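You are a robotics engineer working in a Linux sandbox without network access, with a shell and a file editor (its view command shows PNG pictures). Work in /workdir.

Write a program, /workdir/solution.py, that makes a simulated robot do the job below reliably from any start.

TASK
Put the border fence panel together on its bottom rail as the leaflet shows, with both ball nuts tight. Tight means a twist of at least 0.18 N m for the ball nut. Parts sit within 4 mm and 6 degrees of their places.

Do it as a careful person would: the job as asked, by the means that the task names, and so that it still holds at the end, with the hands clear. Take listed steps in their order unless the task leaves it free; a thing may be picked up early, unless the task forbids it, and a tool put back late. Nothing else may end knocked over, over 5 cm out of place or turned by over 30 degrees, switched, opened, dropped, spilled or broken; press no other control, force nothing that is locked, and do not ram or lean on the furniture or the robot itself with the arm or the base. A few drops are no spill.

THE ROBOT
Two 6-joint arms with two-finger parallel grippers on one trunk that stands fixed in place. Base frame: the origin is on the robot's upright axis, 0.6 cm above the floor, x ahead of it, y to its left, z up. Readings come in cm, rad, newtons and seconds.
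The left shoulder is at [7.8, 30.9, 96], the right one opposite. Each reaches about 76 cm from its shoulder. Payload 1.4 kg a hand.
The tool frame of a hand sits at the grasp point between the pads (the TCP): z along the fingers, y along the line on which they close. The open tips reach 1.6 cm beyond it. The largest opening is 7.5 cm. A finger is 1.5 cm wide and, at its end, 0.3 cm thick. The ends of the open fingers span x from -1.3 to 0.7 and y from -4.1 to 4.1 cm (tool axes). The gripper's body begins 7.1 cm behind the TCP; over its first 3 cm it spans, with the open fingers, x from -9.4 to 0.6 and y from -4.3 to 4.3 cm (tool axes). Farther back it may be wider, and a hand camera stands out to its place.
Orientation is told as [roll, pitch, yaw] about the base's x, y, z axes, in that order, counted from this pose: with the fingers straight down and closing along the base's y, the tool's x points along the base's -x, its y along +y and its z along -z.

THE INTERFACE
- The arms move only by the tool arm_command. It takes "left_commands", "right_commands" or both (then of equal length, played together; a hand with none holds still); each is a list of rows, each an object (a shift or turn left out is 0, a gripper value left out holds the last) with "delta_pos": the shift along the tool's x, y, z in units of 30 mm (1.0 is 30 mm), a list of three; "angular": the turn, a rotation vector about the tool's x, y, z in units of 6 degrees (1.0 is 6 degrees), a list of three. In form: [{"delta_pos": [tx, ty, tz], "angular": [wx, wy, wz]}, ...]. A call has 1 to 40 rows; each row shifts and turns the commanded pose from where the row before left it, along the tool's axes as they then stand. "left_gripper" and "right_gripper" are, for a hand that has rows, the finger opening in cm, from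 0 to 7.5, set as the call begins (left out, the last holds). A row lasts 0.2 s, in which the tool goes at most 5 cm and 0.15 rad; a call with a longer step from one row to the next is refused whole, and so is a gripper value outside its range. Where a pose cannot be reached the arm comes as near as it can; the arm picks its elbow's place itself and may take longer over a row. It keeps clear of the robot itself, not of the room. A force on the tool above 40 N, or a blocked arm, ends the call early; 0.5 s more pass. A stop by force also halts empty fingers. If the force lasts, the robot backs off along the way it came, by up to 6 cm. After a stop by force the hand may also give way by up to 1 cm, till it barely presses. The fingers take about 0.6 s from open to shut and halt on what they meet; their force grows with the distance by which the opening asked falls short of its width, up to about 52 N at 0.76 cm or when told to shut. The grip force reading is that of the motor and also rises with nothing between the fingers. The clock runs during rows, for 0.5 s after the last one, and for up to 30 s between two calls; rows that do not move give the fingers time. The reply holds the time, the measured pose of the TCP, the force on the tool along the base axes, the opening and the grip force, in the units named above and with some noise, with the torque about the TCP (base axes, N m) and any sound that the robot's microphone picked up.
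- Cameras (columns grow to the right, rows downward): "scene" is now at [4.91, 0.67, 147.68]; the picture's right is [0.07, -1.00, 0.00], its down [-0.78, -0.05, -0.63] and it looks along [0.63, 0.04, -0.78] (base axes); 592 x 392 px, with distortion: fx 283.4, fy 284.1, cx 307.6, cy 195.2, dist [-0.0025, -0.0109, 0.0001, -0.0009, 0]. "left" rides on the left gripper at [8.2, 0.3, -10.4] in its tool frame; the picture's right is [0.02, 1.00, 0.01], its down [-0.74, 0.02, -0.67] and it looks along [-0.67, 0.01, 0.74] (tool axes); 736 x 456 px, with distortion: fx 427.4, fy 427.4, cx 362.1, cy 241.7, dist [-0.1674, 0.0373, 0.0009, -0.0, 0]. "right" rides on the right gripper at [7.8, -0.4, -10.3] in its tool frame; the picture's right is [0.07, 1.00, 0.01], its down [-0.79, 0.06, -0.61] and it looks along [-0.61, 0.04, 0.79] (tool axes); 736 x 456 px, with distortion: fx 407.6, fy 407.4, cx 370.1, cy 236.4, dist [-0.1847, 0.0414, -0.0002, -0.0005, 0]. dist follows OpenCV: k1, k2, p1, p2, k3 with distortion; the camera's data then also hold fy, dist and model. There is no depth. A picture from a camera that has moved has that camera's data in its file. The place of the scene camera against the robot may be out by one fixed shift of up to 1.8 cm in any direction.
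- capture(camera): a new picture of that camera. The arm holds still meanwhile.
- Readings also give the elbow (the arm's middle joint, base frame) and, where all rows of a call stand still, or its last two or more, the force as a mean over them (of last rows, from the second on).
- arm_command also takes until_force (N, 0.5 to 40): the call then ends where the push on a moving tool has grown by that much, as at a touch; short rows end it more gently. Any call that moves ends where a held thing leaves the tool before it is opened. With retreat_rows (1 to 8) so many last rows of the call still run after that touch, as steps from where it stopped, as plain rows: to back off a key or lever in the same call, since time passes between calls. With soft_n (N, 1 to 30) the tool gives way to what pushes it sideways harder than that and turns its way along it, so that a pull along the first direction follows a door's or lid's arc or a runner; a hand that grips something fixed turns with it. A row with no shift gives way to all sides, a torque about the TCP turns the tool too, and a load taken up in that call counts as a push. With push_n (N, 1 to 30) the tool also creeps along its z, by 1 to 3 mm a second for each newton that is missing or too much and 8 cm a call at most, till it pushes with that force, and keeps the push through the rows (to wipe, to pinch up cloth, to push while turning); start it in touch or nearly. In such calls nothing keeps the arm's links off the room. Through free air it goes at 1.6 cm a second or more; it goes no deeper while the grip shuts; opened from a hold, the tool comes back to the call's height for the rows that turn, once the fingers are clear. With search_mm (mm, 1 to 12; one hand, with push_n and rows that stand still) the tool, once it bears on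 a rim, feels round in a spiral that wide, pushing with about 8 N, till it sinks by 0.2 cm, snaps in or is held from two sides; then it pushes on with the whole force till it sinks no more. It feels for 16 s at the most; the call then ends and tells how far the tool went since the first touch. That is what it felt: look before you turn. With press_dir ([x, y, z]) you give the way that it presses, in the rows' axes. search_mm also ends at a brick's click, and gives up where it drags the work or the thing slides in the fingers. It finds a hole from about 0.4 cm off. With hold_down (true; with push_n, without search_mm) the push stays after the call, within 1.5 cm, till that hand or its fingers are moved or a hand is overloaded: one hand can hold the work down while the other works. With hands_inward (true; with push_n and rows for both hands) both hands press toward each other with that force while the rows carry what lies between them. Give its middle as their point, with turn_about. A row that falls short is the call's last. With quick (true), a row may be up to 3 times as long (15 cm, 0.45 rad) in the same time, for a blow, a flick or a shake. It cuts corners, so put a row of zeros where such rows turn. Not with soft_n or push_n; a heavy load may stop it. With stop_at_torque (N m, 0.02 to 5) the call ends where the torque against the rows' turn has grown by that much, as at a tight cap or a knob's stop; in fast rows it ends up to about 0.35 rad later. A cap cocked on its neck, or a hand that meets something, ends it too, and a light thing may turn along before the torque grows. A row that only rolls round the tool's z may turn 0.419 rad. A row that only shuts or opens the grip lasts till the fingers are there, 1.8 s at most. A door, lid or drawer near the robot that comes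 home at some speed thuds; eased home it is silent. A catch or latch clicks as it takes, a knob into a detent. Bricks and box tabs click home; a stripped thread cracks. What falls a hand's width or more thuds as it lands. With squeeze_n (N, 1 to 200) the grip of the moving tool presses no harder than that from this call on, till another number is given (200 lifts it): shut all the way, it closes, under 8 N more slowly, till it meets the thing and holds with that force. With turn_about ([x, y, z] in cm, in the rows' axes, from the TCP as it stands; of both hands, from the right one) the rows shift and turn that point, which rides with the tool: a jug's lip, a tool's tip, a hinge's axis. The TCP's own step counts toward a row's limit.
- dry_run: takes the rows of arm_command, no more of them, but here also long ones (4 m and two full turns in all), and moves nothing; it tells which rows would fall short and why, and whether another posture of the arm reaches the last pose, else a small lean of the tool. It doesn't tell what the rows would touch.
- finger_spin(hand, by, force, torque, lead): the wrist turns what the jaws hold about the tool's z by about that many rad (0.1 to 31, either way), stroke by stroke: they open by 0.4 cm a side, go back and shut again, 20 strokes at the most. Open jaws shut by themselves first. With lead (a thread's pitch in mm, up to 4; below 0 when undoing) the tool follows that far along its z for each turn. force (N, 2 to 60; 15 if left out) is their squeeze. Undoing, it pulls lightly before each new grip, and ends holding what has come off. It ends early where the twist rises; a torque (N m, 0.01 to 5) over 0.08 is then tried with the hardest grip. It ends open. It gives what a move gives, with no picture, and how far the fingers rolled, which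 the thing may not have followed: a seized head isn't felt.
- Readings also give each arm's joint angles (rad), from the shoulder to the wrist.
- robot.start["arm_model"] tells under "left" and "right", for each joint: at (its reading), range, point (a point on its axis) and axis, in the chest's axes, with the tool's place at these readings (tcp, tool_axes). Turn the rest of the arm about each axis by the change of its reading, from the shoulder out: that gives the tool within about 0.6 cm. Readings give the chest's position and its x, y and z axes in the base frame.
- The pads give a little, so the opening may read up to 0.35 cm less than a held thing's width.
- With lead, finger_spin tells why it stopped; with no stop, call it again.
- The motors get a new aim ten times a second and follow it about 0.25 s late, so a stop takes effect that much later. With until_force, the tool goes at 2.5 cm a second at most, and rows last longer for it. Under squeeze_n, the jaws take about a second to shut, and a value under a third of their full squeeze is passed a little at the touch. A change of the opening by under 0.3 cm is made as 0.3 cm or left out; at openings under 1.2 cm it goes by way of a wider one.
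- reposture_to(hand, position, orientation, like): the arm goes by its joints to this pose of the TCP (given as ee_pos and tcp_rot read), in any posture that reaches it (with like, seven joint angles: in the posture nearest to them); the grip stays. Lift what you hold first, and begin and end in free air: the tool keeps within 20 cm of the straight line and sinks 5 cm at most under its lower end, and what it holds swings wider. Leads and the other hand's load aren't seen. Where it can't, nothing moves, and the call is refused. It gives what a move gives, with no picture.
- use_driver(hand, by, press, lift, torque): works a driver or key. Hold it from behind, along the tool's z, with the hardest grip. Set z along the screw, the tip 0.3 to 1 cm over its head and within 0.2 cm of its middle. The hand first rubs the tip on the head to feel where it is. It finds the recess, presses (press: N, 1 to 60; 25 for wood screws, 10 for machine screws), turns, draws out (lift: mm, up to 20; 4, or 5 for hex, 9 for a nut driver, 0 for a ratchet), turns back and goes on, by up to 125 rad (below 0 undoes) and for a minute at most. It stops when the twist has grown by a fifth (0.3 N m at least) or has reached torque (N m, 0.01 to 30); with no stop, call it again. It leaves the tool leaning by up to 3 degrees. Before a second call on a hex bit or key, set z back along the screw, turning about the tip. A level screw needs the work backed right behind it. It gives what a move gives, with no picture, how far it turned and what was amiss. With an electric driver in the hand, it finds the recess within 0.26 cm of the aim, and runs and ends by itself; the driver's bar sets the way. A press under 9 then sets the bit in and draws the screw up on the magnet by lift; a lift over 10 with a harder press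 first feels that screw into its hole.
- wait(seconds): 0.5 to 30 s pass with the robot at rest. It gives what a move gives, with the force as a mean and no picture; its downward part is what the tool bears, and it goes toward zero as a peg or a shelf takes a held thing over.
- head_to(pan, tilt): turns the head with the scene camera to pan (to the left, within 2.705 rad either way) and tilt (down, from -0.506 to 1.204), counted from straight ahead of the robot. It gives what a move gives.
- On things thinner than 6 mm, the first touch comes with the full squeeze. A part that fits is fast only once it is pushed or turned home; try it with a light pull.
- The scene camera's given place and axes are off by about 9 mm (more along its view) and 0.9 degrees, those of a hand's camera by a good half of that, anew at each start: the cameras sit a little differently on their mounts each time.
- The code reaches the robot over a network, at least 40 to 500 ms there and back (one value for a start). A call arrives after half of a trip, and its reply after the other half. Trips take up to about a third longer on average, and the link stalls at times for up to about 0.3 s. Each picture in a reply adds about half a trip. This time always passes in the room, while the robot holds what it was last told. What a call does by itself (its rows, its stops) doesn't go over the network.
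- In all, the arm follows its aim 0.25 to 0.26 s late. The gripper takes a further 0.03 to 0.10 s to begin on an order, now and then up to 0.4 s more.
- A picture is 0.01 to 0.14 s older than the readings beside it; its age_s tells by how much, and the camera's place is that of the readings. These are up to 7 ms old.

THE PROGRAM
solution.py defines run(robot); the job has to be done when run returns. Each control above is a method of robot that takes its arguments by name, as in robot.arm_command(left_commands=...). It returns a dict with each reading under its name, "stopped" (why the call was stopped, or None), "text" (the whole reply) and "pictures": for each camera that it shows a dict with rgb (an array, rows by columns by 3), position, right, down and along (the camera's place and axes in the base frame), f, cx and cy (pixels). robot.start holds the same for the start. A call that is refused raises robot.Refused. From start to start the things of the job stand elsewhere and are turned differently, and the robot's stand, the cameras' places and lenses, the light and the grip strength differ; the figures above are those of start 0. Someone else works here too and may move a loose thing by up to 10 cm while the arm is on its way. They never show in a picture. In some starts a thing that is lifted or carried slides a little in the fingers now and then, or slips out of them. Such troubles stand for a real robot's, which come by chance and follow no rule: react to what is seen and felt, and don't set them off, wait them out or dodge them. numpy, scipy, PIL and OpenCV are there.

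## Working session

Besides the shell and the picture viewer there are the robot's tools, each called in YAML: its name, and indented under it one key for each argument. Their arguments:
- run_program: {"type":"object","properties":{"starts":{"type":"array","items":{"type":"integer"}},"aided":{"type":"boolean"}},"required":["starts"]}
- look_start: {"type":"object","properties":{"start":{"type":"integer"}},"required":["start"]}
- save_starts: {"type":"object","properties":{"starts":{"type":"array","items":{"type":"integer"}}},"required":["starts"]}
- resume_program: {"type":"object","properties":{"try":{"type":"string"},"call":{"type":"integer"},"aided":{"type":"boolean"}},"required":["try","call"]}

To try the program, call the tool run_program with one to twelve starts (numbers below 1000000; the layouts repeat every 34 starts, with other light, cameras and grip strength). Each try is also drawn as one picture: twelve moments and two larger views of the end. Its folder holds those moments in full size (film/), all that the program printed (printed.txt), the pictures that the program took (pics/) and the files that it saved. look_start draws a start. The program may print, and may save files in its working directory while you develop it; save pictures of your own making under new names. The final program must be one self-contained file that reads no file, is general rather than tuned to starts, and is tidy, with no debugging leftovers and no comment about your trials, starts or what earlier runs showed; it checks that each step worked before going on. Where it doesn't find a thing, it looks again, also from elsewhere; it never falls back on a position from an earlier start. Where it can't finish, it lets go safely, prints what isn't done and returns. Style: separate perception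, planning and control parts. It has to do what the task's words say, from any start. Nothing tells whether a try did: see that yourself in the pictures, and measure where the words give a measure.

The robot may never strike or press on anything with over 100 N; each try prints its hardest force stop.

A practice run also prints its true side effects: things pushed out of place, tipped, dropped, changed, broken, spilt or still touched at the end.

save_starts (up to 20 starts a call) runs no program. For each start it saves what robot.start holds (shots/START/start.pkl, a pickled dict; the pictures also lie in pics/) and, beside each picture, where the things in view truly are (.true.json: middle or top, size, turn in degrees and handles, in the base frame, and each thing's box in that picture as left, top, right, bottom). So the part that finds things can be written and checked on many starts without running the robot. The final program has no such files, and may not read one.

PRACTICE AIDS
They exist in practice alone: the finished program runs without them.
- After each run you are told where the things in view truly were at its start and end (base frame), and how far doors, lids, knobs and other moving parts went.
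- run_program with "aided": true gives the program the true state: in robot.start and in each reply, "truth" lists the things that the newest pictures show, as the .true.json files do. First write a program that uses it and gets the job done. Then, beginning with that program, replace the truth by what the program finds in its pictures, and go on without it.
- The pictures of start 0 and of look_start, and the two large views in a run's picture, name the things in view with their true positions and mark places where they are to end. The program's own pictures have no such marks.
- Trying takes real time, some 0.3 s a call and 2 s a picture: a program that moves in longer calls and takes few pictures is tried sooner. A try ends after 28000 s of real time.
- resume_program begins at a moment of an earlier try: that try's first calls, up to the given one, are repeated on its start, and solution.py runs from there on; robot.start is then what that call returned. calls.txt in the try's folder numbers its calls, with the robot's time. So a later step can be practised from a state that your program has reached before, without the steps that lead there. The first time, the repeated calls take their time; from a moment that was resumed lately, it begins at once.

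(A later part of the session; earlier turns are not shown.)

```bash
cd /workdir/dev; export OMP_NUM_THREADS=1; grep -n "leans" src/*.py | grep -v "^src/50" | cut -c1-170; grep -n "stopovers\|leanings" *.py src/*.py | grep -v "^src/52\|^sol" | cut -c1-120; sed -n '/^class World/,$p' src/30_belief.py
```

```text
src/10_model.py:365:    """A card that leans back, toward +y, in three strips."""
src/10_model.py:375:    the grip, its mass in kg, and the leans in which it can lie besides standing upright."""
src/10_model.py:383:    leans: tuple = ()
src/30_belief.py:125:        if self.kind in (NUT, FINIAL) and lean(place) > self.kind.leans[0]:
src/30_belief.py:127:            place = spot @ self.kind.resting(self.kind.leans[0], self.size)
src/40_finder.py:200:            for leaning in kind.leans if fallen else (0, *kind.leans * may_lie):
src/52_moves.py:333:        now, lying = lean(self.part.pose), list(self.kind.leans[:1])
h2.py:10:    so,cr=pl.stopovers(0);print(len(so))
h3.py:8:    pl=MovePlanner(w,p);t=seat.stations(w);so,cr=pl.stopovers(0)
class World:
    """All that is known about where things are, with one joint covariance."""
    has_seen_pickets = False

    def __init__(self):
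        self.covariance = np.zeros((0, 0))
        self.members, self.parts, self.clutter, self.hunches = [], [], [], []
        self.arms, self.head, self.rail, self.front, self.clue = {}, None, None, None, None
        self.kit = KitSize(self)
        self.table = Frame(self, shift(z=USUAL_BENCH_HEIGHT), [0, 0, 1.5, 0.002, 0.002, 0])

    @property
    def size(self):
        return self.kit.value

    @property
    def bench(self):
        return self.table.pose[2, 3]

    def size_of(self, kind):
        return 1.0 if kind is LEAFLET else self.size

    def allot(self, member, spread):
        start = len(self.covariance)
        self.covariance = np.pad(self.covariance, (0, len(spread)))
        self.covariance[start:, start:] = np.diag(np.square(spread))
        self.members.append(member)
        return slice(start, start + len(spread))

    def forget(self, part):
        self.parts.remove(part)
        self.members.remove(part)
        self.covariance = np.delete(np.delete(self.covariance, part.slot, 0), part.slot, 1)
        for member in self.members:
            if member.slot.start > part.slot.start:
                member.slot = slice(member.slot.start - 6, member.slot.stop - 6)

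    @property
    def load(self):
        return next((part for part in self.parts if part.is_held), None)

    def other(self, arm):
        return next(each for each in self.arms.values() if each is not arm)

    def nearest_arm(self, point):
        return min(self.arms.values(), key=lambda arm: norm(arm.foot.pose[:3, 3] - point))

    def of_kind(self, *kinds):
        return [part for part in self.parts if part.kind in kinds]

    def missing(self, *kinds):
        return max(0, sum(kind.count for kind in kinds) - sum(part.certainty == SURE for part in self.of_kind(*kinds)))

    @property
    def unsure(self):
        return [part for part in self.parts if part.certainty < SURE]

    @property
    def suspects(self):
        return [part for part in self.parts if part.certainty == SUSPECT]

    def inside_boards(self, points):
        """How far the points lie inside the edge of a board; negative off the boards."""
        depth = np.full(np.shape(points)[:-1], -99.0)
        for board in self.of_kind(RACK, BOARD):
            local, (low, high) = apply(inverse(board.pose), points)[..., :2], board.shape.boxes[0, :, :2] * self.size
            depth = np.maximum(depth, np.minimum(high - local, local - low).min(axis=-1))
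        return depth

    def off_chocks(self, points):
        """How far the points lie from that half of the board on which the top rail's chocks stand."""
        board = self.of_kind(BOARD)[0]
        along, back, _ = np.moveaxis((points - board.centre) @ board.pose[:3, :3], -1, 0)
        side = np.sign((self.rail.centre - board.centre) @ board.pose[:3, 0])
        return np.maximum(np.abs(along * side - 7) - 3, np.abs(back) - 10)

    def inside_bench(self, points):
        """How far the points lie inside that part of the bench on which the kit is laid out."""
        along, back, _ = np.moveaxis(apply(inverse(self.front), points), -1, 0)
        return np.minimum(68 - np.abs(along), np.minimum(back, 66 - back))

    def support(self, points):
        """Height of the bench, or of a board on it, under the points."""
        return self.bench + BOARD_THICKNESS * self.size * (self.inside_boards(points) > 0)

    def on_rail(self, x, z):
        return self.rail.pose @ shift(x * self.size, 0, z * self.size)

    def is_on_panel(self, point):
        along, across, height = apply(inverse(self.rail.pose), point) / self.size
        return abs(along) < 17 and abs(across) < 3 and height > RAIL_TOP

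    def absorb(self, rows, information, pull):
        """Kalman update by evidence, in information form, on rows @ error."""
        cross = self.covariance @ rows.T
        gain = cross @ np.linalg.inv(np.eye(len(rows)) + information @ rows @ cross)
        self.covariance -= gain @ information @ cross.T
        self.covariance = (self.covariance + self.covariance.T) / 2
        change = gain @ pull
        for member in self.members:
            member.correct(change[member.slot])

    def constrain(self, rows, misses, spreads):
        weights = np.diag(1 / np.square(spreads))
        self.absorb(np.atleast_2d(rows), weights, weights @ misses)

    @staticmethod
    def relative_rows(frame, reference):
        """The twist of a frame against a reference frame, for each unknown of the filter."""
        return frame.sensitivity() - adjoint(inverse(frame.pose) @ reference.pose) @ reference.sensitivity()

    def doubt(self, frame, reference, point):
        """Covariance, in world axes, of a point riding on a frame, against a reference frame."""
        rows = (adjoint(shift(*-point) @ frame.pose) @ self.relative_rows(frame, reference))[:3]
        return rows @ self.covariance @ rows.T

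    def seize(self, arm, part):
        """The fingers have shut on a part, which now rides on the tool."""
        part.haunts, part.seat = [part.pose], None
        part.ride_on(arm)
        self.clamp(arm, part)

    def clamp(self, arm, part):
        """A held part is midway between the fingers and, unless their gap shows that they hold it over its corners,
        square to them."""
        part.clamped_at = arm.opening
        part.loosen([0.05, 0.3, 0.05, 0.04, 0.015, 0.04], arm.pose)
        along, _, height = apply(inverse(part.local), (0, 0, 0.8))
        middle = (along * (part.kind is TOP_RAIL), 0, BALL_HEIGHT * self.size if part.kind is NUT else height)
        is_round = part.kind is NUT or (part.kind is FINIAL and height > 3)
        flat_axes = [] if is_round else [Z]
        if not is_round and (arm.opening < part.kind.width * self.size + 0.02 or part.kind is TOP_RAIL):
            flat_axes.append(np.abs(part.local[1, :2]).argmin())
            if part.kind is not TOP_RAIL:
                part.correct([0, 0, 0, 0, 0, wrap(np.arctan2(part.local[1, 1], part.local[1, 0]), QUARTER)])
        else:
            part.loosen([0, 0, 0, 0, 0, 0.12])
        middle, axes = apply(part.local, middle), part.local[:3, flat_axes].T
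        rows = adjoint(shift(*-middle) @ part.local) @ self.relative_rows(part, arm)
        self.constrain(np.r_[rows[[Y]], np.cross(axes, (0, 1, 0)) @ rows[3:]],
                       -np.r_[middle[Y], axes[:, Y]], [0.03] + [0.015] * len(axes))

    def lose(self, part):
        """The part is no longer where it was; it is to be looked for near there, and at its haunts on the panel."""
        self.clue = part.centre
        places = part.haunts if part.is_held else [part.pose]
        self.hunches += [(part.kind, place) for place in places if self.is_on_panel(apply(place, part.shape.centre))]
        self.forget(part)

    def screen(self, eye, owner, ignore=()):
        """What may block the view from the pose 'eye' of a camera on the arm 'owner'."""
        to_eye = inverse(eye)
        solids = [(to_eye @ part.pose, part.shape.slabs[int(part.kind is RACK):] * part.size, 0.06)
                  for part in self.parts if part not in ignore and part.kind is not BOARD]
        solids.append((to_eye, ROBOT_BODY.slabs[:1], 0.0))
        spheres = [np.zeros((0, 4))]
        for arm in self.arms.values():
            hand = inverse(arm.camera.local) if arm is owner else to_eye @ arm.pose
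            if arm not in ignore:
                solids.append((hand, hand_shape(arm.opening).slabs, 0.1 if arm is owner else 0.3))
            if arm is not owner:
                centres, radii = arm.spheres(arm.joints, arm.opening)
                spheres.append(np.c_[apply(to_eye, centres), radii + 0.3][radii > 0.78])
        return Screen(solids, np.vstack(spheres))

    def in_view(self, lens, eye, owner, points, ignore=()):
        seen = apply(inverse(eye), points)
        return lens.shows(seen) & ~self.screen(eye, owner, ignore).hides(seen)

    def has_close_view(self, arm, point, ignore=()):
        eye = arm.camera.pose
        return norm(point - eye[:3, 3]) < 33 and self.in_view(arm.lens, eye, arm, point[None], ignore)[0]

    def share_in_view(self, lens, eye, owner, part, ignore=()):
        """How much of a part a camera sees. A bar cannot be told without its top."""
        shape = part.shape
        points = apply(part.pose, np.r_[shape.core, [UP * (shape.extent[2] + 0.5)]] * part.size)
        shown = self.in_view(lens, eye, owner, points, [part, *ignore])
        return shown[:-1].mean() * (shown[-1] or part.kind not in BARS)

    def match(self, picture, camera, thing):
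        """Fits a part, or an arm's fingers, to a picture. Changes nothing."""
        is_part = isinstance(thing, Part)
        rows = np.r_[self.relative_rows(thing, camera), np.zeros((1, len(self.covariance)))]
        rows[6, self.kit.slot] = is_part
        shape, size = (thing.shape, thing.size) if is_part else (hand_shape(thing.opening), 1.0)
        seen = inverse(camera.pose) @ thing.pose
        floor = fit_floor(seen, shape)
        screen = self.screen(camera.pose, camera.parent, [thing] + self.suspects * (camera is not self.head))
        fit = OutlineFitter(picture, shape, seen, size, rows @ self.covariance @ rows.T + floor, screen).fit()
        if fit:
            fit.rows, fit.floor = rows, floor
        return fit

    def accept(self, fit):
        soften = np.linalg.inv(np.eye(7) + fit.information @ fit.floor)
        self.absorb(fit.rows, soften @ fit.information, soften @ fit.pull)

    def has_strayed(self, part, fit):
        """Whether a fit has settled on a neighbour of the part."""
        centre = apply(part.pose @ from_twist(fit.change), part.shape.centre * part.size)
        others = [other for other in self.parts if other is not part and other.certainty == SURE]
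        return any(norm(other.centre - centre) < 1.6 for other in others)

    def measure(self, picture, camera, thing, merit=0.55, upset=0.0):
        """Updates the filter by a sighting of enough merit, trying also if the thing was upset by so far.

        Gives the fit, or None if the thing is out of view. Once the bottom rail is seen, the camera's place is not doubted.
        """
        fit, kept = self.match(picture, camera, thing), self.covariance.copy()
        arms = set(self.arms.values()) & ({thing.parent} ^ {camera.parent}) if fit and upset else set()
        for share, gain in ((0.25, 0.06), (1, 0.12)) if fit and upset else ():
            is_kept_still = thing.parent in arms or thing.is_locked
            if fit.merit < (0.7 if is_kept_still or thing.kind in FIXTURES else 0.85):
                thing.upset(share * upset * (0.2 if is_kept_still else 1))
                for arm in arms:
                    arm.upset(share * upset * (arm is not camera.parent or not picture.shows_rail))
                moved = self.match(picture, camera, thing)
                is_better = moved and moved.shown > 0.6 * fit.shown and moved.merit > max(0.62, fit.merit + gain)
                if is_better and not self.has_strayed(thing, moved):
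                    fit, kept = moved, self.covariance.copy()
        self.covariance = kept
        if arms and thing.kind in BARS and thing.parent in arms and fit.merit < 0.66:
            fit = self.match_swung(picture, camera, thing, max(0.66, fit.merit + 0.12)) or fit
        if fit and fit.merit >= merit:
            self.accept(fit)
            picture.shows_rail |= thing is self.rail and fit.merit > 0.72 and fit.shown > 0.3
        return fit

    def match_swung(self, picture, camera, bar, merit):
        """Looks for a bar that has slid far in the fingers or swung about the pads, and leaves it where it fits so well."""
        usual, kept, best = bar.local, (bar.local, self.covariance.copy()), None
        spare = bar.shape.extent[2] * self.size - apply(inverse(usual), (0, 0, FINGERTIP))[Z]
        bar.upset(0.4)
        bar.loosen([0, 0, 0.5, 0, 0, 0])
        bar.parent.upset(0.25)
        for slide, swing in itertools.product(np.arange(-1.5, spare + 0.5, 1.5)[:5], np.arange(-3, 4) * 0.16):
            bar.local = shift(z=1) @ turn(Y, swing) @ shift(z=-1) @ usual @ shift(z=-slide)
            fit, oddness = self.match(picture, camera, bar), 0.1 * abs(swing) + 0.005 * abs(slide)
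            if fit and fit.shown > 0.3 and fit.merit - oddness > merit:
                merit, best, kept = fit.merit - oddness, fit, (bar.local, self.covariance)
        bar.local, self.covariance = kept
        return best

    def slide_of(self, picture, camera, bar):
        """How far a bar's face runs on, with no edge across it, below where its foot is thought to be."""
        eye, half = apply(inverse(bar.pose), camera.pose[:3, 3]), bar.kind.width / 2
        face, heights = bar.pose @ turn(Z, QUARTER * round(np.arctan2(eye[Y], eye[X]) / QUARTER)), np.arange(1, -4, -0.05)
        points = apply(face, shift(half, half * np.array([[-0.4], [0], [0.4]]), heights)[..., :3, 3] * bar.size)
        shown = self.in_view(picture, camera.pose, camera.parent, points.reshape(-1, 3), [bar]).reshape(3, -1).all(axis=0)
        pixels = picture.project(apply(inverse(camera.pose), points))
        light = np.log(picture.sample(pixels) + 15)
        span = int(np.clip(3.3 / norm(np.diff(pixels[1], axis=0)).mean(), 2, 16))
        is_end = (np.median(np.abs(light[:, span:] - light[:, :-span]).mean(axis=2), axis=0) > 0.08) | ~shown[span:]
        return 0.25 - heights[is_end.argmax() + span // 2]

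    def tie(self, part, camera, fit):
        """Notes no more of a sighting than the part's heading, and that it lies on that line of sight."""
        eye, axes = camera.pose[:3, 3], part.pose[:3, :3]
        sight = apply(part.pose @ from_twist(fit.change), part.shape.centre * part.size) - eye
        spot = eye + sight * (part.centre - eye)[2] / sight[2]
        place = shift(*spot) @ turn(Z, axes[2] @ fit.change[3:6]) @ shift(*-part.centre) @ part.pose
        part.local = inverse(part.parent.pose) @ place
        across = np.linalg.svd((sight @ axes)[None])[2][1:]
        self.constrain(across @ self.relative_rows(part, camera)[:3], [0, 0], [0.4, 0.4])
```

```bash
cd /workdir/dev; wc -l src/*; cat src/10_model.py
```

```text
   456 src/10_model.py
   266 src/20_outline.py
   543 src/30_belief.py
   397 src/40_finder.py
   155 src/50_plan.py
   404 src/52_moves.py
    92 src/53_order.py
   154 src/55_views.py
   209 src/60_driver.py
   101 src/65_eyes.py
   382 src/70_skills.py
   214 src/80_job.py
  3373 total
"""Puts the border fence panel together on its bottom rail.

Model:       geometry helpers, the arms' kinematics and the shapes of the kit.
Perception:  outlines are fitted to pictures; one Kalman filter holds every
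             part's pose together with the arms' and cameras' errors.
Planning:    grasps, view points and collision-free paths.
Control:     arm motion, the skills (pick, align, insert, screw) and the job.

Lengths are in cm and angles in rad. Poses are 4 x 4 matrices; a twist is
[shift, turn] in the axes of the frame that it moves.
"""
import contextlib
import functools
import itertools
from dataclasses import dataclass

import cv2
import numpy as np
from scipy.spatial.distance import cdist
from scipy.spatial.transform import Rotation

# =============================================================================
# Model: geometry
# =============================================================================

X, Y, Z = 0, 1, 2
UP = np.array([0.0, 0.0, 1.0])
DEG = np.pi / 180
QUARTER = np.pi / 2


def pose(axes=None, place=(0, 0, 0)):
    result = np.eye(4)
    if axes is not None:
        result[:3, :3] = axes
    result[:3, 3] = place
    return result


def shift(x=0.0, y=0.0, z=0.0):
    """A translation; the lengths may be arrays."""
    place = np.stack(np.broadcast_arrays(x, y, z), axis=-1)
    result = np.tile(np.eye(4), place.shape[:-1] + (1, 1))
    result[..., :3, 3] = place
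    return result


def turn(axis, angle):
    """Rotation about a coordinate axis; the angle may be an array."""
    i, j = (axis + 1) % 3, (axis + 2) % 3
    result = np.zeros(np.shape(angle) + (4, 4))
    result[..., axis, axis] = result[..., 3, 3] = 1
    result[..., i, i] = result[..., j, j] = np.cos(angle)
    result[..., j, i] = np.sin(angle)
    result[..., i, j] = -result[..., j, i]
    return result


def inverse(frame):
    return np.linalg.inv(frame)


def apply(frame, points):
    return np.asarray(points, float) @ frame[:3, :3].T + frame[:3, 3]


def norm(vectors):
    return np.linalg.norm(vectors, axis=-1)


def unit(vectors):
    return vectors / (norm(vectors)[..., None] + 1e-12)


def from_twist(twist):
    return pose(cv2.Rodrigues(np.asarray(twist[3:6], float))[0], twist[:3])


def to_twist(frame):
    return np.r_[frame[:3, 3], Rotation.from_matrix(frame[:3, :3]).as_rotvec()]


def adjoint(frame):
    """Carries a twist from the axes of a frame to those of its parent."""
    result = np.zeros((6, 6))
    result[:3, :3] = result[3:, 3:] = frame[:3, :3]
    result[:3, 3:] = np.cross(frame[:3, 3], frame[:3, :3].T).T
    return result


def between(first, last, share):
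    return first @ from_twist(share * to_twist(inverse(first) @ last))


def heading(frame):
    return np.arctan2(frame[1, 0], frame[0, 0])


def lean(frame):
    return np.arccos(np.clip(frame[2, 2], -1, 1))


def wrap(angle, period=2 * np.pi):
    return (angle + period / 2) % period - period / 2


# =============================================================================
# Model: arm kinematics, from the arm's foot at shoulder height
# =============================================================================

SIDES = {"left": 1, "right": -1}
JOINT_AXES = (Z, Y, Y, Y, Z, X)
LINK_STEPS = np.array([(0, 0, 0), (2, 0, 0), (0, 0, 26.4), (24.5, 0, 6), (7.4, 0, 0), (0, 0, 0)])
FULL_SPAN, STRAIGHT_ELBOW = 51.6, -1.33
FLANGE = pose([[0, 0, 1], [0, 1, 0], [-1, 0, 0]], (16.63, 0, -4.4))
JOINT_LOW = np.array([-2.2, -1.536, -1.536, -1.536, -1.45, -2.059])
JOINT_HIGH = np.array([2.2, 2.059, 1.483, 1.536, 1.45, 2.059])
FINGERS_DOWN = np.diag([-1.0, 1.0, -1.0, 1.0])
LINK_MASSES = np.array([0, 1.5, 1.0, 0.45, 0.4, 0.7])
LINK_CENTRES = np.array([(0, 0, 0), (0, 0, 13), (12, 0, 5), (5, 0, 2), (2, 0, 0), (8, 0, -1)], float)


def tool_axes(yaw, tilt):
    """Fingers down, then leaning by tilt toward the compass direction yaw."""
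    return turn(Z, yaw) @ turn(Y, -np.asarray(tilt)) @ FINGERS_DOWN


def link_frames(joints):
    """The six links and the tool, for one or many sets of joint angles."""
    frames = []
    for k, axis in enumerate(JOINT_AXES):
        step = turn(axis, joints[..., k])
        step[..., :3, 3] = LINK_STEPS[k]
        frames.append(frames[-1] @ step if frames else step)
    return np.stack(frames + [frames[-1] @ FLANGE], axis=-3)


def forward(joints):
    return link_frames(joints)[..., 6, :, :]


def solve_joints(tool):
    """Elbow-up joint angles for one or many tool poses; NaN if out of reach."""
    upper, fore = LINK_STEPS[2, 2], norm(LINK_STEPS[3])
    wrist = tool @ inverse(FLANGE)
    yaw = np.arctan2(wrist[..., 1, 3], wrist[..., 0, 3])
    wrist = turn(Z, -yaw) @ wrist
    side = np.arcsin(np.clip(wrist[..., 1, 0], -1, 1))
    pitch = np.arctan2(-wrist[..., 2, 0], wrist[..., 0, 0])
    out = wrist[..., 0, 3] - LINK_STEPS[1, 0] - LINK_STEPS[4, 0] * np.cos(pitch)
    rise = wrist[..., 2, 3] + LINK_STEPS[4, 0] * np.sin(pitch)
    span = np.hypot(out, rise)
    with np.errstate(invalid="ignore"):
        at_shoulder = np.arccos((upper ** 2 + span ** 2 - fore ** 2) / (2 * upper * span))
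        at_elbow = np.arccos((upper ** 2 + fore ** 2 - span ** 2) / (2 * upper * fore))
    shoulder = QUARTER - np.arctan2(rise, out) - at_shoulder
    elbow = QUARTER + np.arctan2(LINK_STEPS[3, 2], LINK_STEPS[3, 0]) - at_elbow
    rest = turn(Z, -side) @ turn(Y, -pitch) @ wrist
    roll = np.arctan2(rest[..., 2, 1], rest[..., 1, 1])
    return np.stack([yaw, shoulder, elbow, pitch - shoulder - elbow, side, roll], axis=-1)


def joint_twists(frames, seen_from):
    """Columns: the twist of a frame for a unit turn of each joint."""
    local = inverse(seen_from) @ frames[:6]
    axes = local[range(6), :3, JOINT_AXES]
    return np.vstack([np.cross(local[:, :3, 3], axes).T, axes.T])


def gravity_torques(joints):
    frames = link_frames(joints)[..., :6, :, :]
    origins = frames[..., :3, 3]
    centres = np.einsum("...kij,kj->...ki", frames[..., :3, :3], LINK_CENTRES) + origins
    torques = []
    for k, axis in enumerate(JOINT_AXES):
        lever = np.einsum("k,...ki->...i", LINK_MASSES[k:], centres[..., k:, :] - origins[..., k:k + 1, :])
        along = frames[..., k, :3, axis]
        torques.append(0.0981 * (along[..., 1] * lever[..., 0] - along[..., 0] * lever[..., 1]))
    return np.stack(torques, axis=-1)


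# =============================================================================
# Model: shapes
# =============================================================================

SLAB_NORMALS = unit(np.array([v for v in itertools.product((1, 0, -1), repeat=3) if v > (0, 0, 0)], float))


def ring(z, half_x, half_y=None, sides=4, x=0.0, y=0.0, bevel=0.0):
    """A level, anticlockwise outline: a rectangle, a bevelled square or a circle."""
    if bevel:
        cut = 1 - bevel
        corners = np.array([(1, -cut), (1, cut), (cut, 1), (-cut, 1), (-1, cut), (-1, -cut), (-cut, -1), (cut, -1)])
    elif sides == 4:
        corners = np.array([(1, -1), (1, 1), (-1, 1), (-1, -1)])
    else:
        angles = np.arange(sides) * 2 * np.pi / sides
        corners = np.c_[np.cos(angles), np.sin(angles)]
    return np.c_[corners * (half_x, half_y or half_x) + (x, y), np.full(len(corners), z)]


class Shape:
    """A union of roughly convex solids, with the edges that a camera can see. If it is motley,
    its solids differ in colour and show against each other."""

    def __init__(self, is_motley=False):
        self.is_motley, self.solids = is_motley, []
        self.ends = np.zeros((0, 2, 3))
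        self.normals = np.zeros((0, 2, 3))
        self.owner = np.zeros(0, int)
        self.is_rim = np.zeros(0, bool)

    def _add_edges(self, starts, stops, first, second, is_rim=False):
        count = starts.size // 3
        self.ends = np.r_[self.ends, np.stack([starts, stops], -2).reshape(-1, 2, 3)]
        self.normals = np.r_[self.normals, np.stack([first, second], -2).reshape(-1, 2, 3)]
        self.owner = np.r_[self.owner, np.full(count, len(self.solids) - 1)]
        self.is_rim = np.r_[self.is_rim, np.full(count, is_rim)]

    def skin(self, rings, foot=True, head=True, outline=True):
        """Adds the solid through the rings; foot and head tell if its end edges show."""
        rings = np.array(rings)
        self.solids.append(rings.reshape(-1, 3))
        if outline:
            following = np.roll(rings, -1, axis=1)
            walls = unit(np.cross(following[1:] - rings[:-1], rings[1:] - following[:-1]))
            cap = np.tile(UP, (1, rings.shape[1], 1))
            faces = np.r_[-cap, walls, cap]
            levels = slice(0 if foot else 1, None if head else -1)
            self._add_edges(rings[levels], following[levels], faces[:-1][levels], faces[1:][levels])
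            self._add_edges(rings[:-1], rings[1:], walls, np.roll(walls, 1, axis=1))
        return self

    def solid(self, levels, foot=True, head=True, outline=True, **section):
        return self.skin([ring(*level, **section) for level in levels], foot, head, outline)

    def hole(self, z, half, facing=1, **section):
        """Adds the rim of a hole in the solid added last."""
        rim = ring(z, half, **section)
        following = np.roll(rim, -1, axis=0)
        outward = unit(rim + following - 2 * rim.mean(axis=0))
        self._add_edges(rim, following, np.tile(facing * UP, (len(rim), 1)), outward, True)
        return self

    def _spread_inside(self, count):
        """Points well inside the solids that lie far from each other."""
        random, pool = np.random.default_rng(0), []
        for solid in self.solids:
            ends = solid[random.integers(len(solid), size=(2, 200))]
            points, middle = ends[0] + random.uniform(size=(200, 1)) * (ends[1] - ends[0]), solid.mean(axis=0)
            pool.append(middle + (points - middle) * np.maximum(0.6, 1 - 3 / np.ptp(solid, axis=0)))
        pool = np.concatenate(pool)
        chosen = [pool[norm(pool - self.centre).argmin()]]
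        while len(chosen) < count:
            chosen.append(pool[cdist(pool, chosen).min(axis=1).argmax()])
        return np.array(chosen)

    def finish(self):
        reach = [points @ SLAB_NORMALS.T for points in self.solids]
        self.slabs = np.array([(r.min(axis=0), r.max(axis=0)) for r in reach])
        self.boxes = np.array([(points.min(axis=0), points.max(axis=0)) for points in self.solids])
        low, high = self.boxes[:, 0].min(axis=0), self.boxes[:, 1].max(axis=0)
        self.centre, self.extent = (low + high) / 2, high - low
        self.core = self._spread_inside(14)
        return self


RAIL_FEET, HOLE_FLOOR, RAIL_TOP = 0.8, 1.2, 3.6
PICKET_PLACES, POST_PLACES = (-8.4, -2.8, 2.8, 8.4), (-14.0, 14.0)
SHOE_HEIGHT = 1.7
PLAIN_LENGTH, TWISTED_LENGTH = 19.5, 21.5
POST_SHOULDER, POST_LENGTH = 16.0, 18.0
TOP_RAIL_THICKNESS = 0.8
BALL_HEIGHT, BALL_RADIUS = 2.67, 1.6
THREAD_LEAD = 0.125 / (2 * np.pi)
SOCKET_DEPTH = 1.6
BOARD_THICKNESS = 0.9
RACK_FLOOR, RACK_TOP, RACK_DEPTH = 1.2, 3.9, 9.5
RACK_POSTS, RACK_PICKETS = (-4.0, 4.0), (-8.7, -2.9, 2.9, 8.7)


def bottom_rail_shape():
    shape = Shape().solid([(RAIL_FEET, 16, 1.6), (RAIL_TOP, 16, 1.6)], foot=False)
    for x in PICKET_PLACES:
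        shape.hole(RAIL_TOP, 0.65, x=x)
    for x in POST_PLACES:
        shape.hole(RAIL_TOP, 1.05, x=x)
    for x in POST_PLACES:
        shape.solid([(0, 2, 6.5), (RAIL_FEET, 2, 6.5)], x=x)
    return shape.finish()


def top_rail_shape():
    shape = Shape().solid([(0, 15.5, 1.25), (TOP_RAIL_THICKNESS, 15.5, 1.25)])
    for z, facing in ((TOP_RAIL_THICKNESS, 1), (0, -1)):
        for x in PICKET_PLACES:
            shape.hole(z, 0.72, facing, x=x)
        for x in POST_PLACES:
            shape.hole(z, 0.5, facing, x=x, sides=16)
    return shape.finish()


def shoe_shape():
    shape = Shape().solid([(0, 1.4), (0.9, 1.4), (SHOE_HEIGHT, 0.9)], bevel=0.13)
    return shape.hole(SHOE_HEIGHT, 0.65).hole(0, 0.65, -1).finish()


def picket_shape(length, twist=None):
    """A square bar; between the two heights of a twist it makes one whole turn."""
    foot, head = [(0, 0.42), (0.18, 0.6)], [(length - 0.18, 0.6), (length, 0.42)]
    if twist is None:
        return Shape().solid(foot + head, bevel=0.1).finish()
    low, high = twist
    shape = Shape().solid(foot + [(low, 0.6)], head=False, bevel=0.1).solid([(high, 0.6)] + head, foot=False, bevel=0.1)
    rings = [apply(turn(Z, 2 * np.pi * share), ring(low + share * (high - low), 0.6, bevel=0.1))
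             for share in np.linspace(0, 1, 33)]
    shape.skin(rings, foot=False, head=False)
    shape.normals[(np.ptp(shape.ends[..., 2], axis=1) == 0) & (shape.owner == 2)] = 0
    return shape.finish()


def post_shape():
    shape = Shape().solid([(0, 1.0), (POST_SHOULDER, 1.0)], bevel=0.13)
    stud = [(POST_SHOULDER, 0.38), (POST_LENGTH - 0.1, 0.38), (POST_LENGTH, 0.3)]
    return shape.solid(stud, foot=False, sides=16).finish()


def nut_shape():
    angles = np.linspace(-0.9, 1.5, 16)
    ball = zip(BALL_HEIGHT + BALL_RADIUS * np.sin(angles), BALL_RADIUS * np.cos(angles))
    shape = Shape().solid([(0, 1.1), (1.35, 1.1)], sides=28).hole(0, 0.46, -1, sides=12)
    return shape.solid(ball, sides=28).finish()


def finial_shape():
    collar = [(2.45, 0.42), (2.8, 0.8), (3.05, 0.45)]
    bud = [(3.1, 0.45), (3.5, 0.94), (3.8, 1.07), (4.2, 1.1), (4.6, 0.95), (5.2, 0.7), (6.0, 0.22)]
    return Shape().solid([(0, 1.0), (2.0, 1.0)]).solid(collar, sides=16).solid(bud, sides=24).finish()


def board_shape(reach=(13.2, 13.8, 13.2, 13.8), is_rack=False):
    """A board that reaches so far toward +x, +y, -x and -y. The rack has two blocks in which the
    bars stand, the pickets' toward +y. Its depth varies, so of its board only the sides are fitted."""
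    right, back, left, front = reach
    levels = [(z, (right + left) / 2, (back + front) / 2) for z in (0, BOARD_THICKNESS)]
    shape = Shape(is_motley=True).solid(levels, x=(right - left) / 2, y=(back - front) / 2)
    if is_rack:
        shape.normals[np.ptp(shape.ends[..., 0], axis=1) > 0] = 0
        for y, halves in ((0, (7.0, 1.9)), (RACK_DEPTH, (11.6, 1.5))):
            shape.solid([(BOARD_THICKNESS, *halves), (RACK_TOP, *halves)], foot=False, y=y)
    return shape.finish()


def loaded_rack_shape():
    """The rack as it is first looked for: with the outlines of the bars that stand in it."""
    shape = board_shape((13.15, 13.0, 13.15, 12.0), is_rack=True)
    for x in RACK_POSTS:
        shape.solid([(RACK_TOP, 1.0), (RACK_FLOOR + POST_SHOULDER, 1.0)], foot=False, x=x, bevel=0.13)
    for x in RACK_PICKETS:
        shape.solid([(RACK_TOP, 0.6), (RACK_FLOOR + PLAIN_LENGTH, 0.6)], foot=False, head=False, x=x, y=RACK_DEPTH)
    return shape


def leaflet_shape():
    """A card that leans back, toward +y, in three strips."""
    shape, edges = Shape(), [ring(24.6 * share, 20.0, 0.05, y=13.5 * share) for share in (0, 0.25, 0.6, 1)]
    for k in range(3):
        shape.skin(edges[k:k + 2], foot=k == 0, head=k == 2)
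    return shape.finish()


@dataclass(frozen=True, eq=False)
class Kind:
    """A sort of thing: how it looks, its turning symmetry, how many the kit has, its width in
    the grip, its mass in kg, and the leans in which it can lie besides standing upright."""
    name: str
    shape: Shape
    material: str
    period: float
    count: int = 1
    width: float = 0.0
    mass: float = 0.0
    leans: tuple = ()

    @functools.lru_cache(maxsize=64)
    def resting(self, leaning, size):
        """The pose in which it rests with this lean, with its middle over the origin."""
        turned = turn(Y, leaning)
        lowest = min(apply(turned, solid)[:, 2].min() for solid in self.shape.solids)
        return shift(*-size * np.r_[apply(turned, self.shape.centre)[:2], lowest]) @ turned


BOTTOM_RAIL = Kind("bottom rail", bottom_rail_shape(), "steel", np.pi)
SHOE = Kind("picket shoe", shoe_shape(), "iron", QUARTER, 4, 2.8, 0.05, (QUARTER, np.pi))
PLAIN = Kind("plain picket", picket_shape(PLAIN_LENGTH), "steel", QUARTER, 2, 1.2, 0.22, (QUARTER,))
TWISTED = Kind("twisted picket", picket_shape(TWISTED_LENGTH, (6.1, 15.45)), "steel", QUARTER, 2, 1.2, 0.24, (QUARTER,))
POST = Kind("end post", post_shape(), "steel", QUARTER, 2, 2.0, 0.15, (QUARTER,))
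TOP_RAIL = Kind("punched top rail", top_rail_shape(), "steel", np.pi, 1, 2.5, 0.4)
NUT = Kind("ball nut", nut_shape(), "iron", 15 * DEG, 2, 2 * BALL_RADIUS, 0.12, (79 * DEG, 45 * DEG, 107 * DEG))
FINIAL = Kind("bud finial", finial_shape(), "brass", QUARTER, 4, 2.0, 0.07, (88.5 * DEG,))
RACK = Kind("bar rack", loaded_rack_shape(), "wood", 2 * np.pi)
BOARD = Kind("board", board_shape(), "wood", 2 * np.pi)
LEAFLET = Kind("leaflet", leaflet_shape(), "paper", 2 * np.pi)
BARS = (POST, PLAIN, TWISTED)
FIXTURES = (BOTTOM_RAIL, LEAFLET, RACK, BOARD)
SMALL_KINDS = (SHOE, NUT, FINIAL)
LOOSE_KINDS = (*BARS, TOP_RAIL, *SMALL_KINDS)

# Sections of a finger: z, back x, front x, inner and outer y from the opening.
FINGER_SECTIONS = np.array([
    (-7.0, -9.4, 0.8, 0.1, 2.0), (-4.3, -9.4, 0.8, 0.1, 2.0), (-3.2, -5.85, 0.70, 0.40, 1.49),
    (-2.0, -3.95, 0.67, 0.20, 1.0), (-0.9, -2.65, 0.65, 0.06, 0.65), (0.3, -1.55, 0.63, 0.0, 0.495),
    (1.48, -0.5, 0.6, 0.0, 0.29), (1.63, -0.35, 0.5, 0.04, 0.27)])
FULL_OPENING, PALM = 7.5, -5.7


def hand_shape(opening):
    """The fingers, whose ends have an outline, and the body behind them."""
    shape = Shape()
    for side in (1, -1):
        rings = [ring(z, (front - back) / 2, (outer - inner) / 2, x=(front + back) / 2,
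                      y=side * (opening + inner + outer) / 2) for z, back, front, inner, outer in FINGER_SECTIONS]
        shape.skin(rings[4:], foot=False).skin(rings[2:5], foot=False, head=False).skin(rings[:3], outline=False)
    return shape.solid([(-9, 5.1, 4.4), (PALM, 5.1, 4.4)], outline=False, x=-4.3).finish()


def hand_spheres(opening, camera):
    """Rows of x, y, z and radius that cover the gripper and its camera, in tool axes."""
    spheres = []
    for z in (1.4, 0.7, 0.0, -0.9, -1.9, -3.0, -4.8):
        back, front, _, outer = (np.interp(z, FINGER_SECTIONS[:, 0], c) for c in FINGER_SECTIONS[:, 1:].T)
        radius = outer / 2
        for x in np.linspace(back + radius, front - radius, max(2, round((front - back) / (0.6 + radius)))):
            spheres += [(x, side * (opening / 2 + radius), z, radius) for side in (1, -1)]
    spheres += [(x, y, -7.1, 1.6) for x in np.linspace(-8, -0.8, 4) for y in (-3.0, 0, 3.0)]
    spheres += [(-8.0, 0, -9.4, 1.8)] + [(-4.4, 0, z, 3.2) for z in (-11, -14.5, -18)]
    housing = camera[:3, 3] - 1.6 * camera[:3, 2]
    spheres += [(*point, 0.8) for point in np.linspace((-1, 0, -12.5), housing, 8)[:-1]]
    return np.array(spheres + [(*housing, 1.9)])


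def guard_spheres(opening, camera):
    """Rows of x, y, z and radius, in tool axes, that the robot itself keeps off its body."""
    carriages = [(x, side * max(opening / 2 + 0.7, 2), -7.1, 4.6) for x in (-3.2, -0.8) for side in (1, -1)]
    body = [(-8, 3, -7.1, 3.6), (-8, -3, -7.1, 3.6), (-4.4, 0, -18, 5.2)]
    return np.array(carriages + body + [(*camera[:3, 3] - 1.6 * camera[:3, 2], 3.7)])


# The plate on which the arms stand, and the mast of the head.
ROBOT_BODY = Shape().solid([(70, 17, 42), (90, 17, 42)], x=-3).solid([(90, 9.5, 12), (140, 9.5, 12)], x=-2.5).finish()

# Link number, then x, y, z and radius in that link's axes.
LINK_SPHERES = np.array(
    [(1, 0, 0, z, 4.2) for z in (7, 14, 21, 27)] + [(2, x, 0, 6, 3.8) for x in (2, 8, 13.5, 19, 24.5)]
    + [(3, 3.0, 0, 4.5, 4.0), (3, 7.4, 0, 5.2, 3.6), (3, 7.4, 0, 7.5, 3.6)])
```

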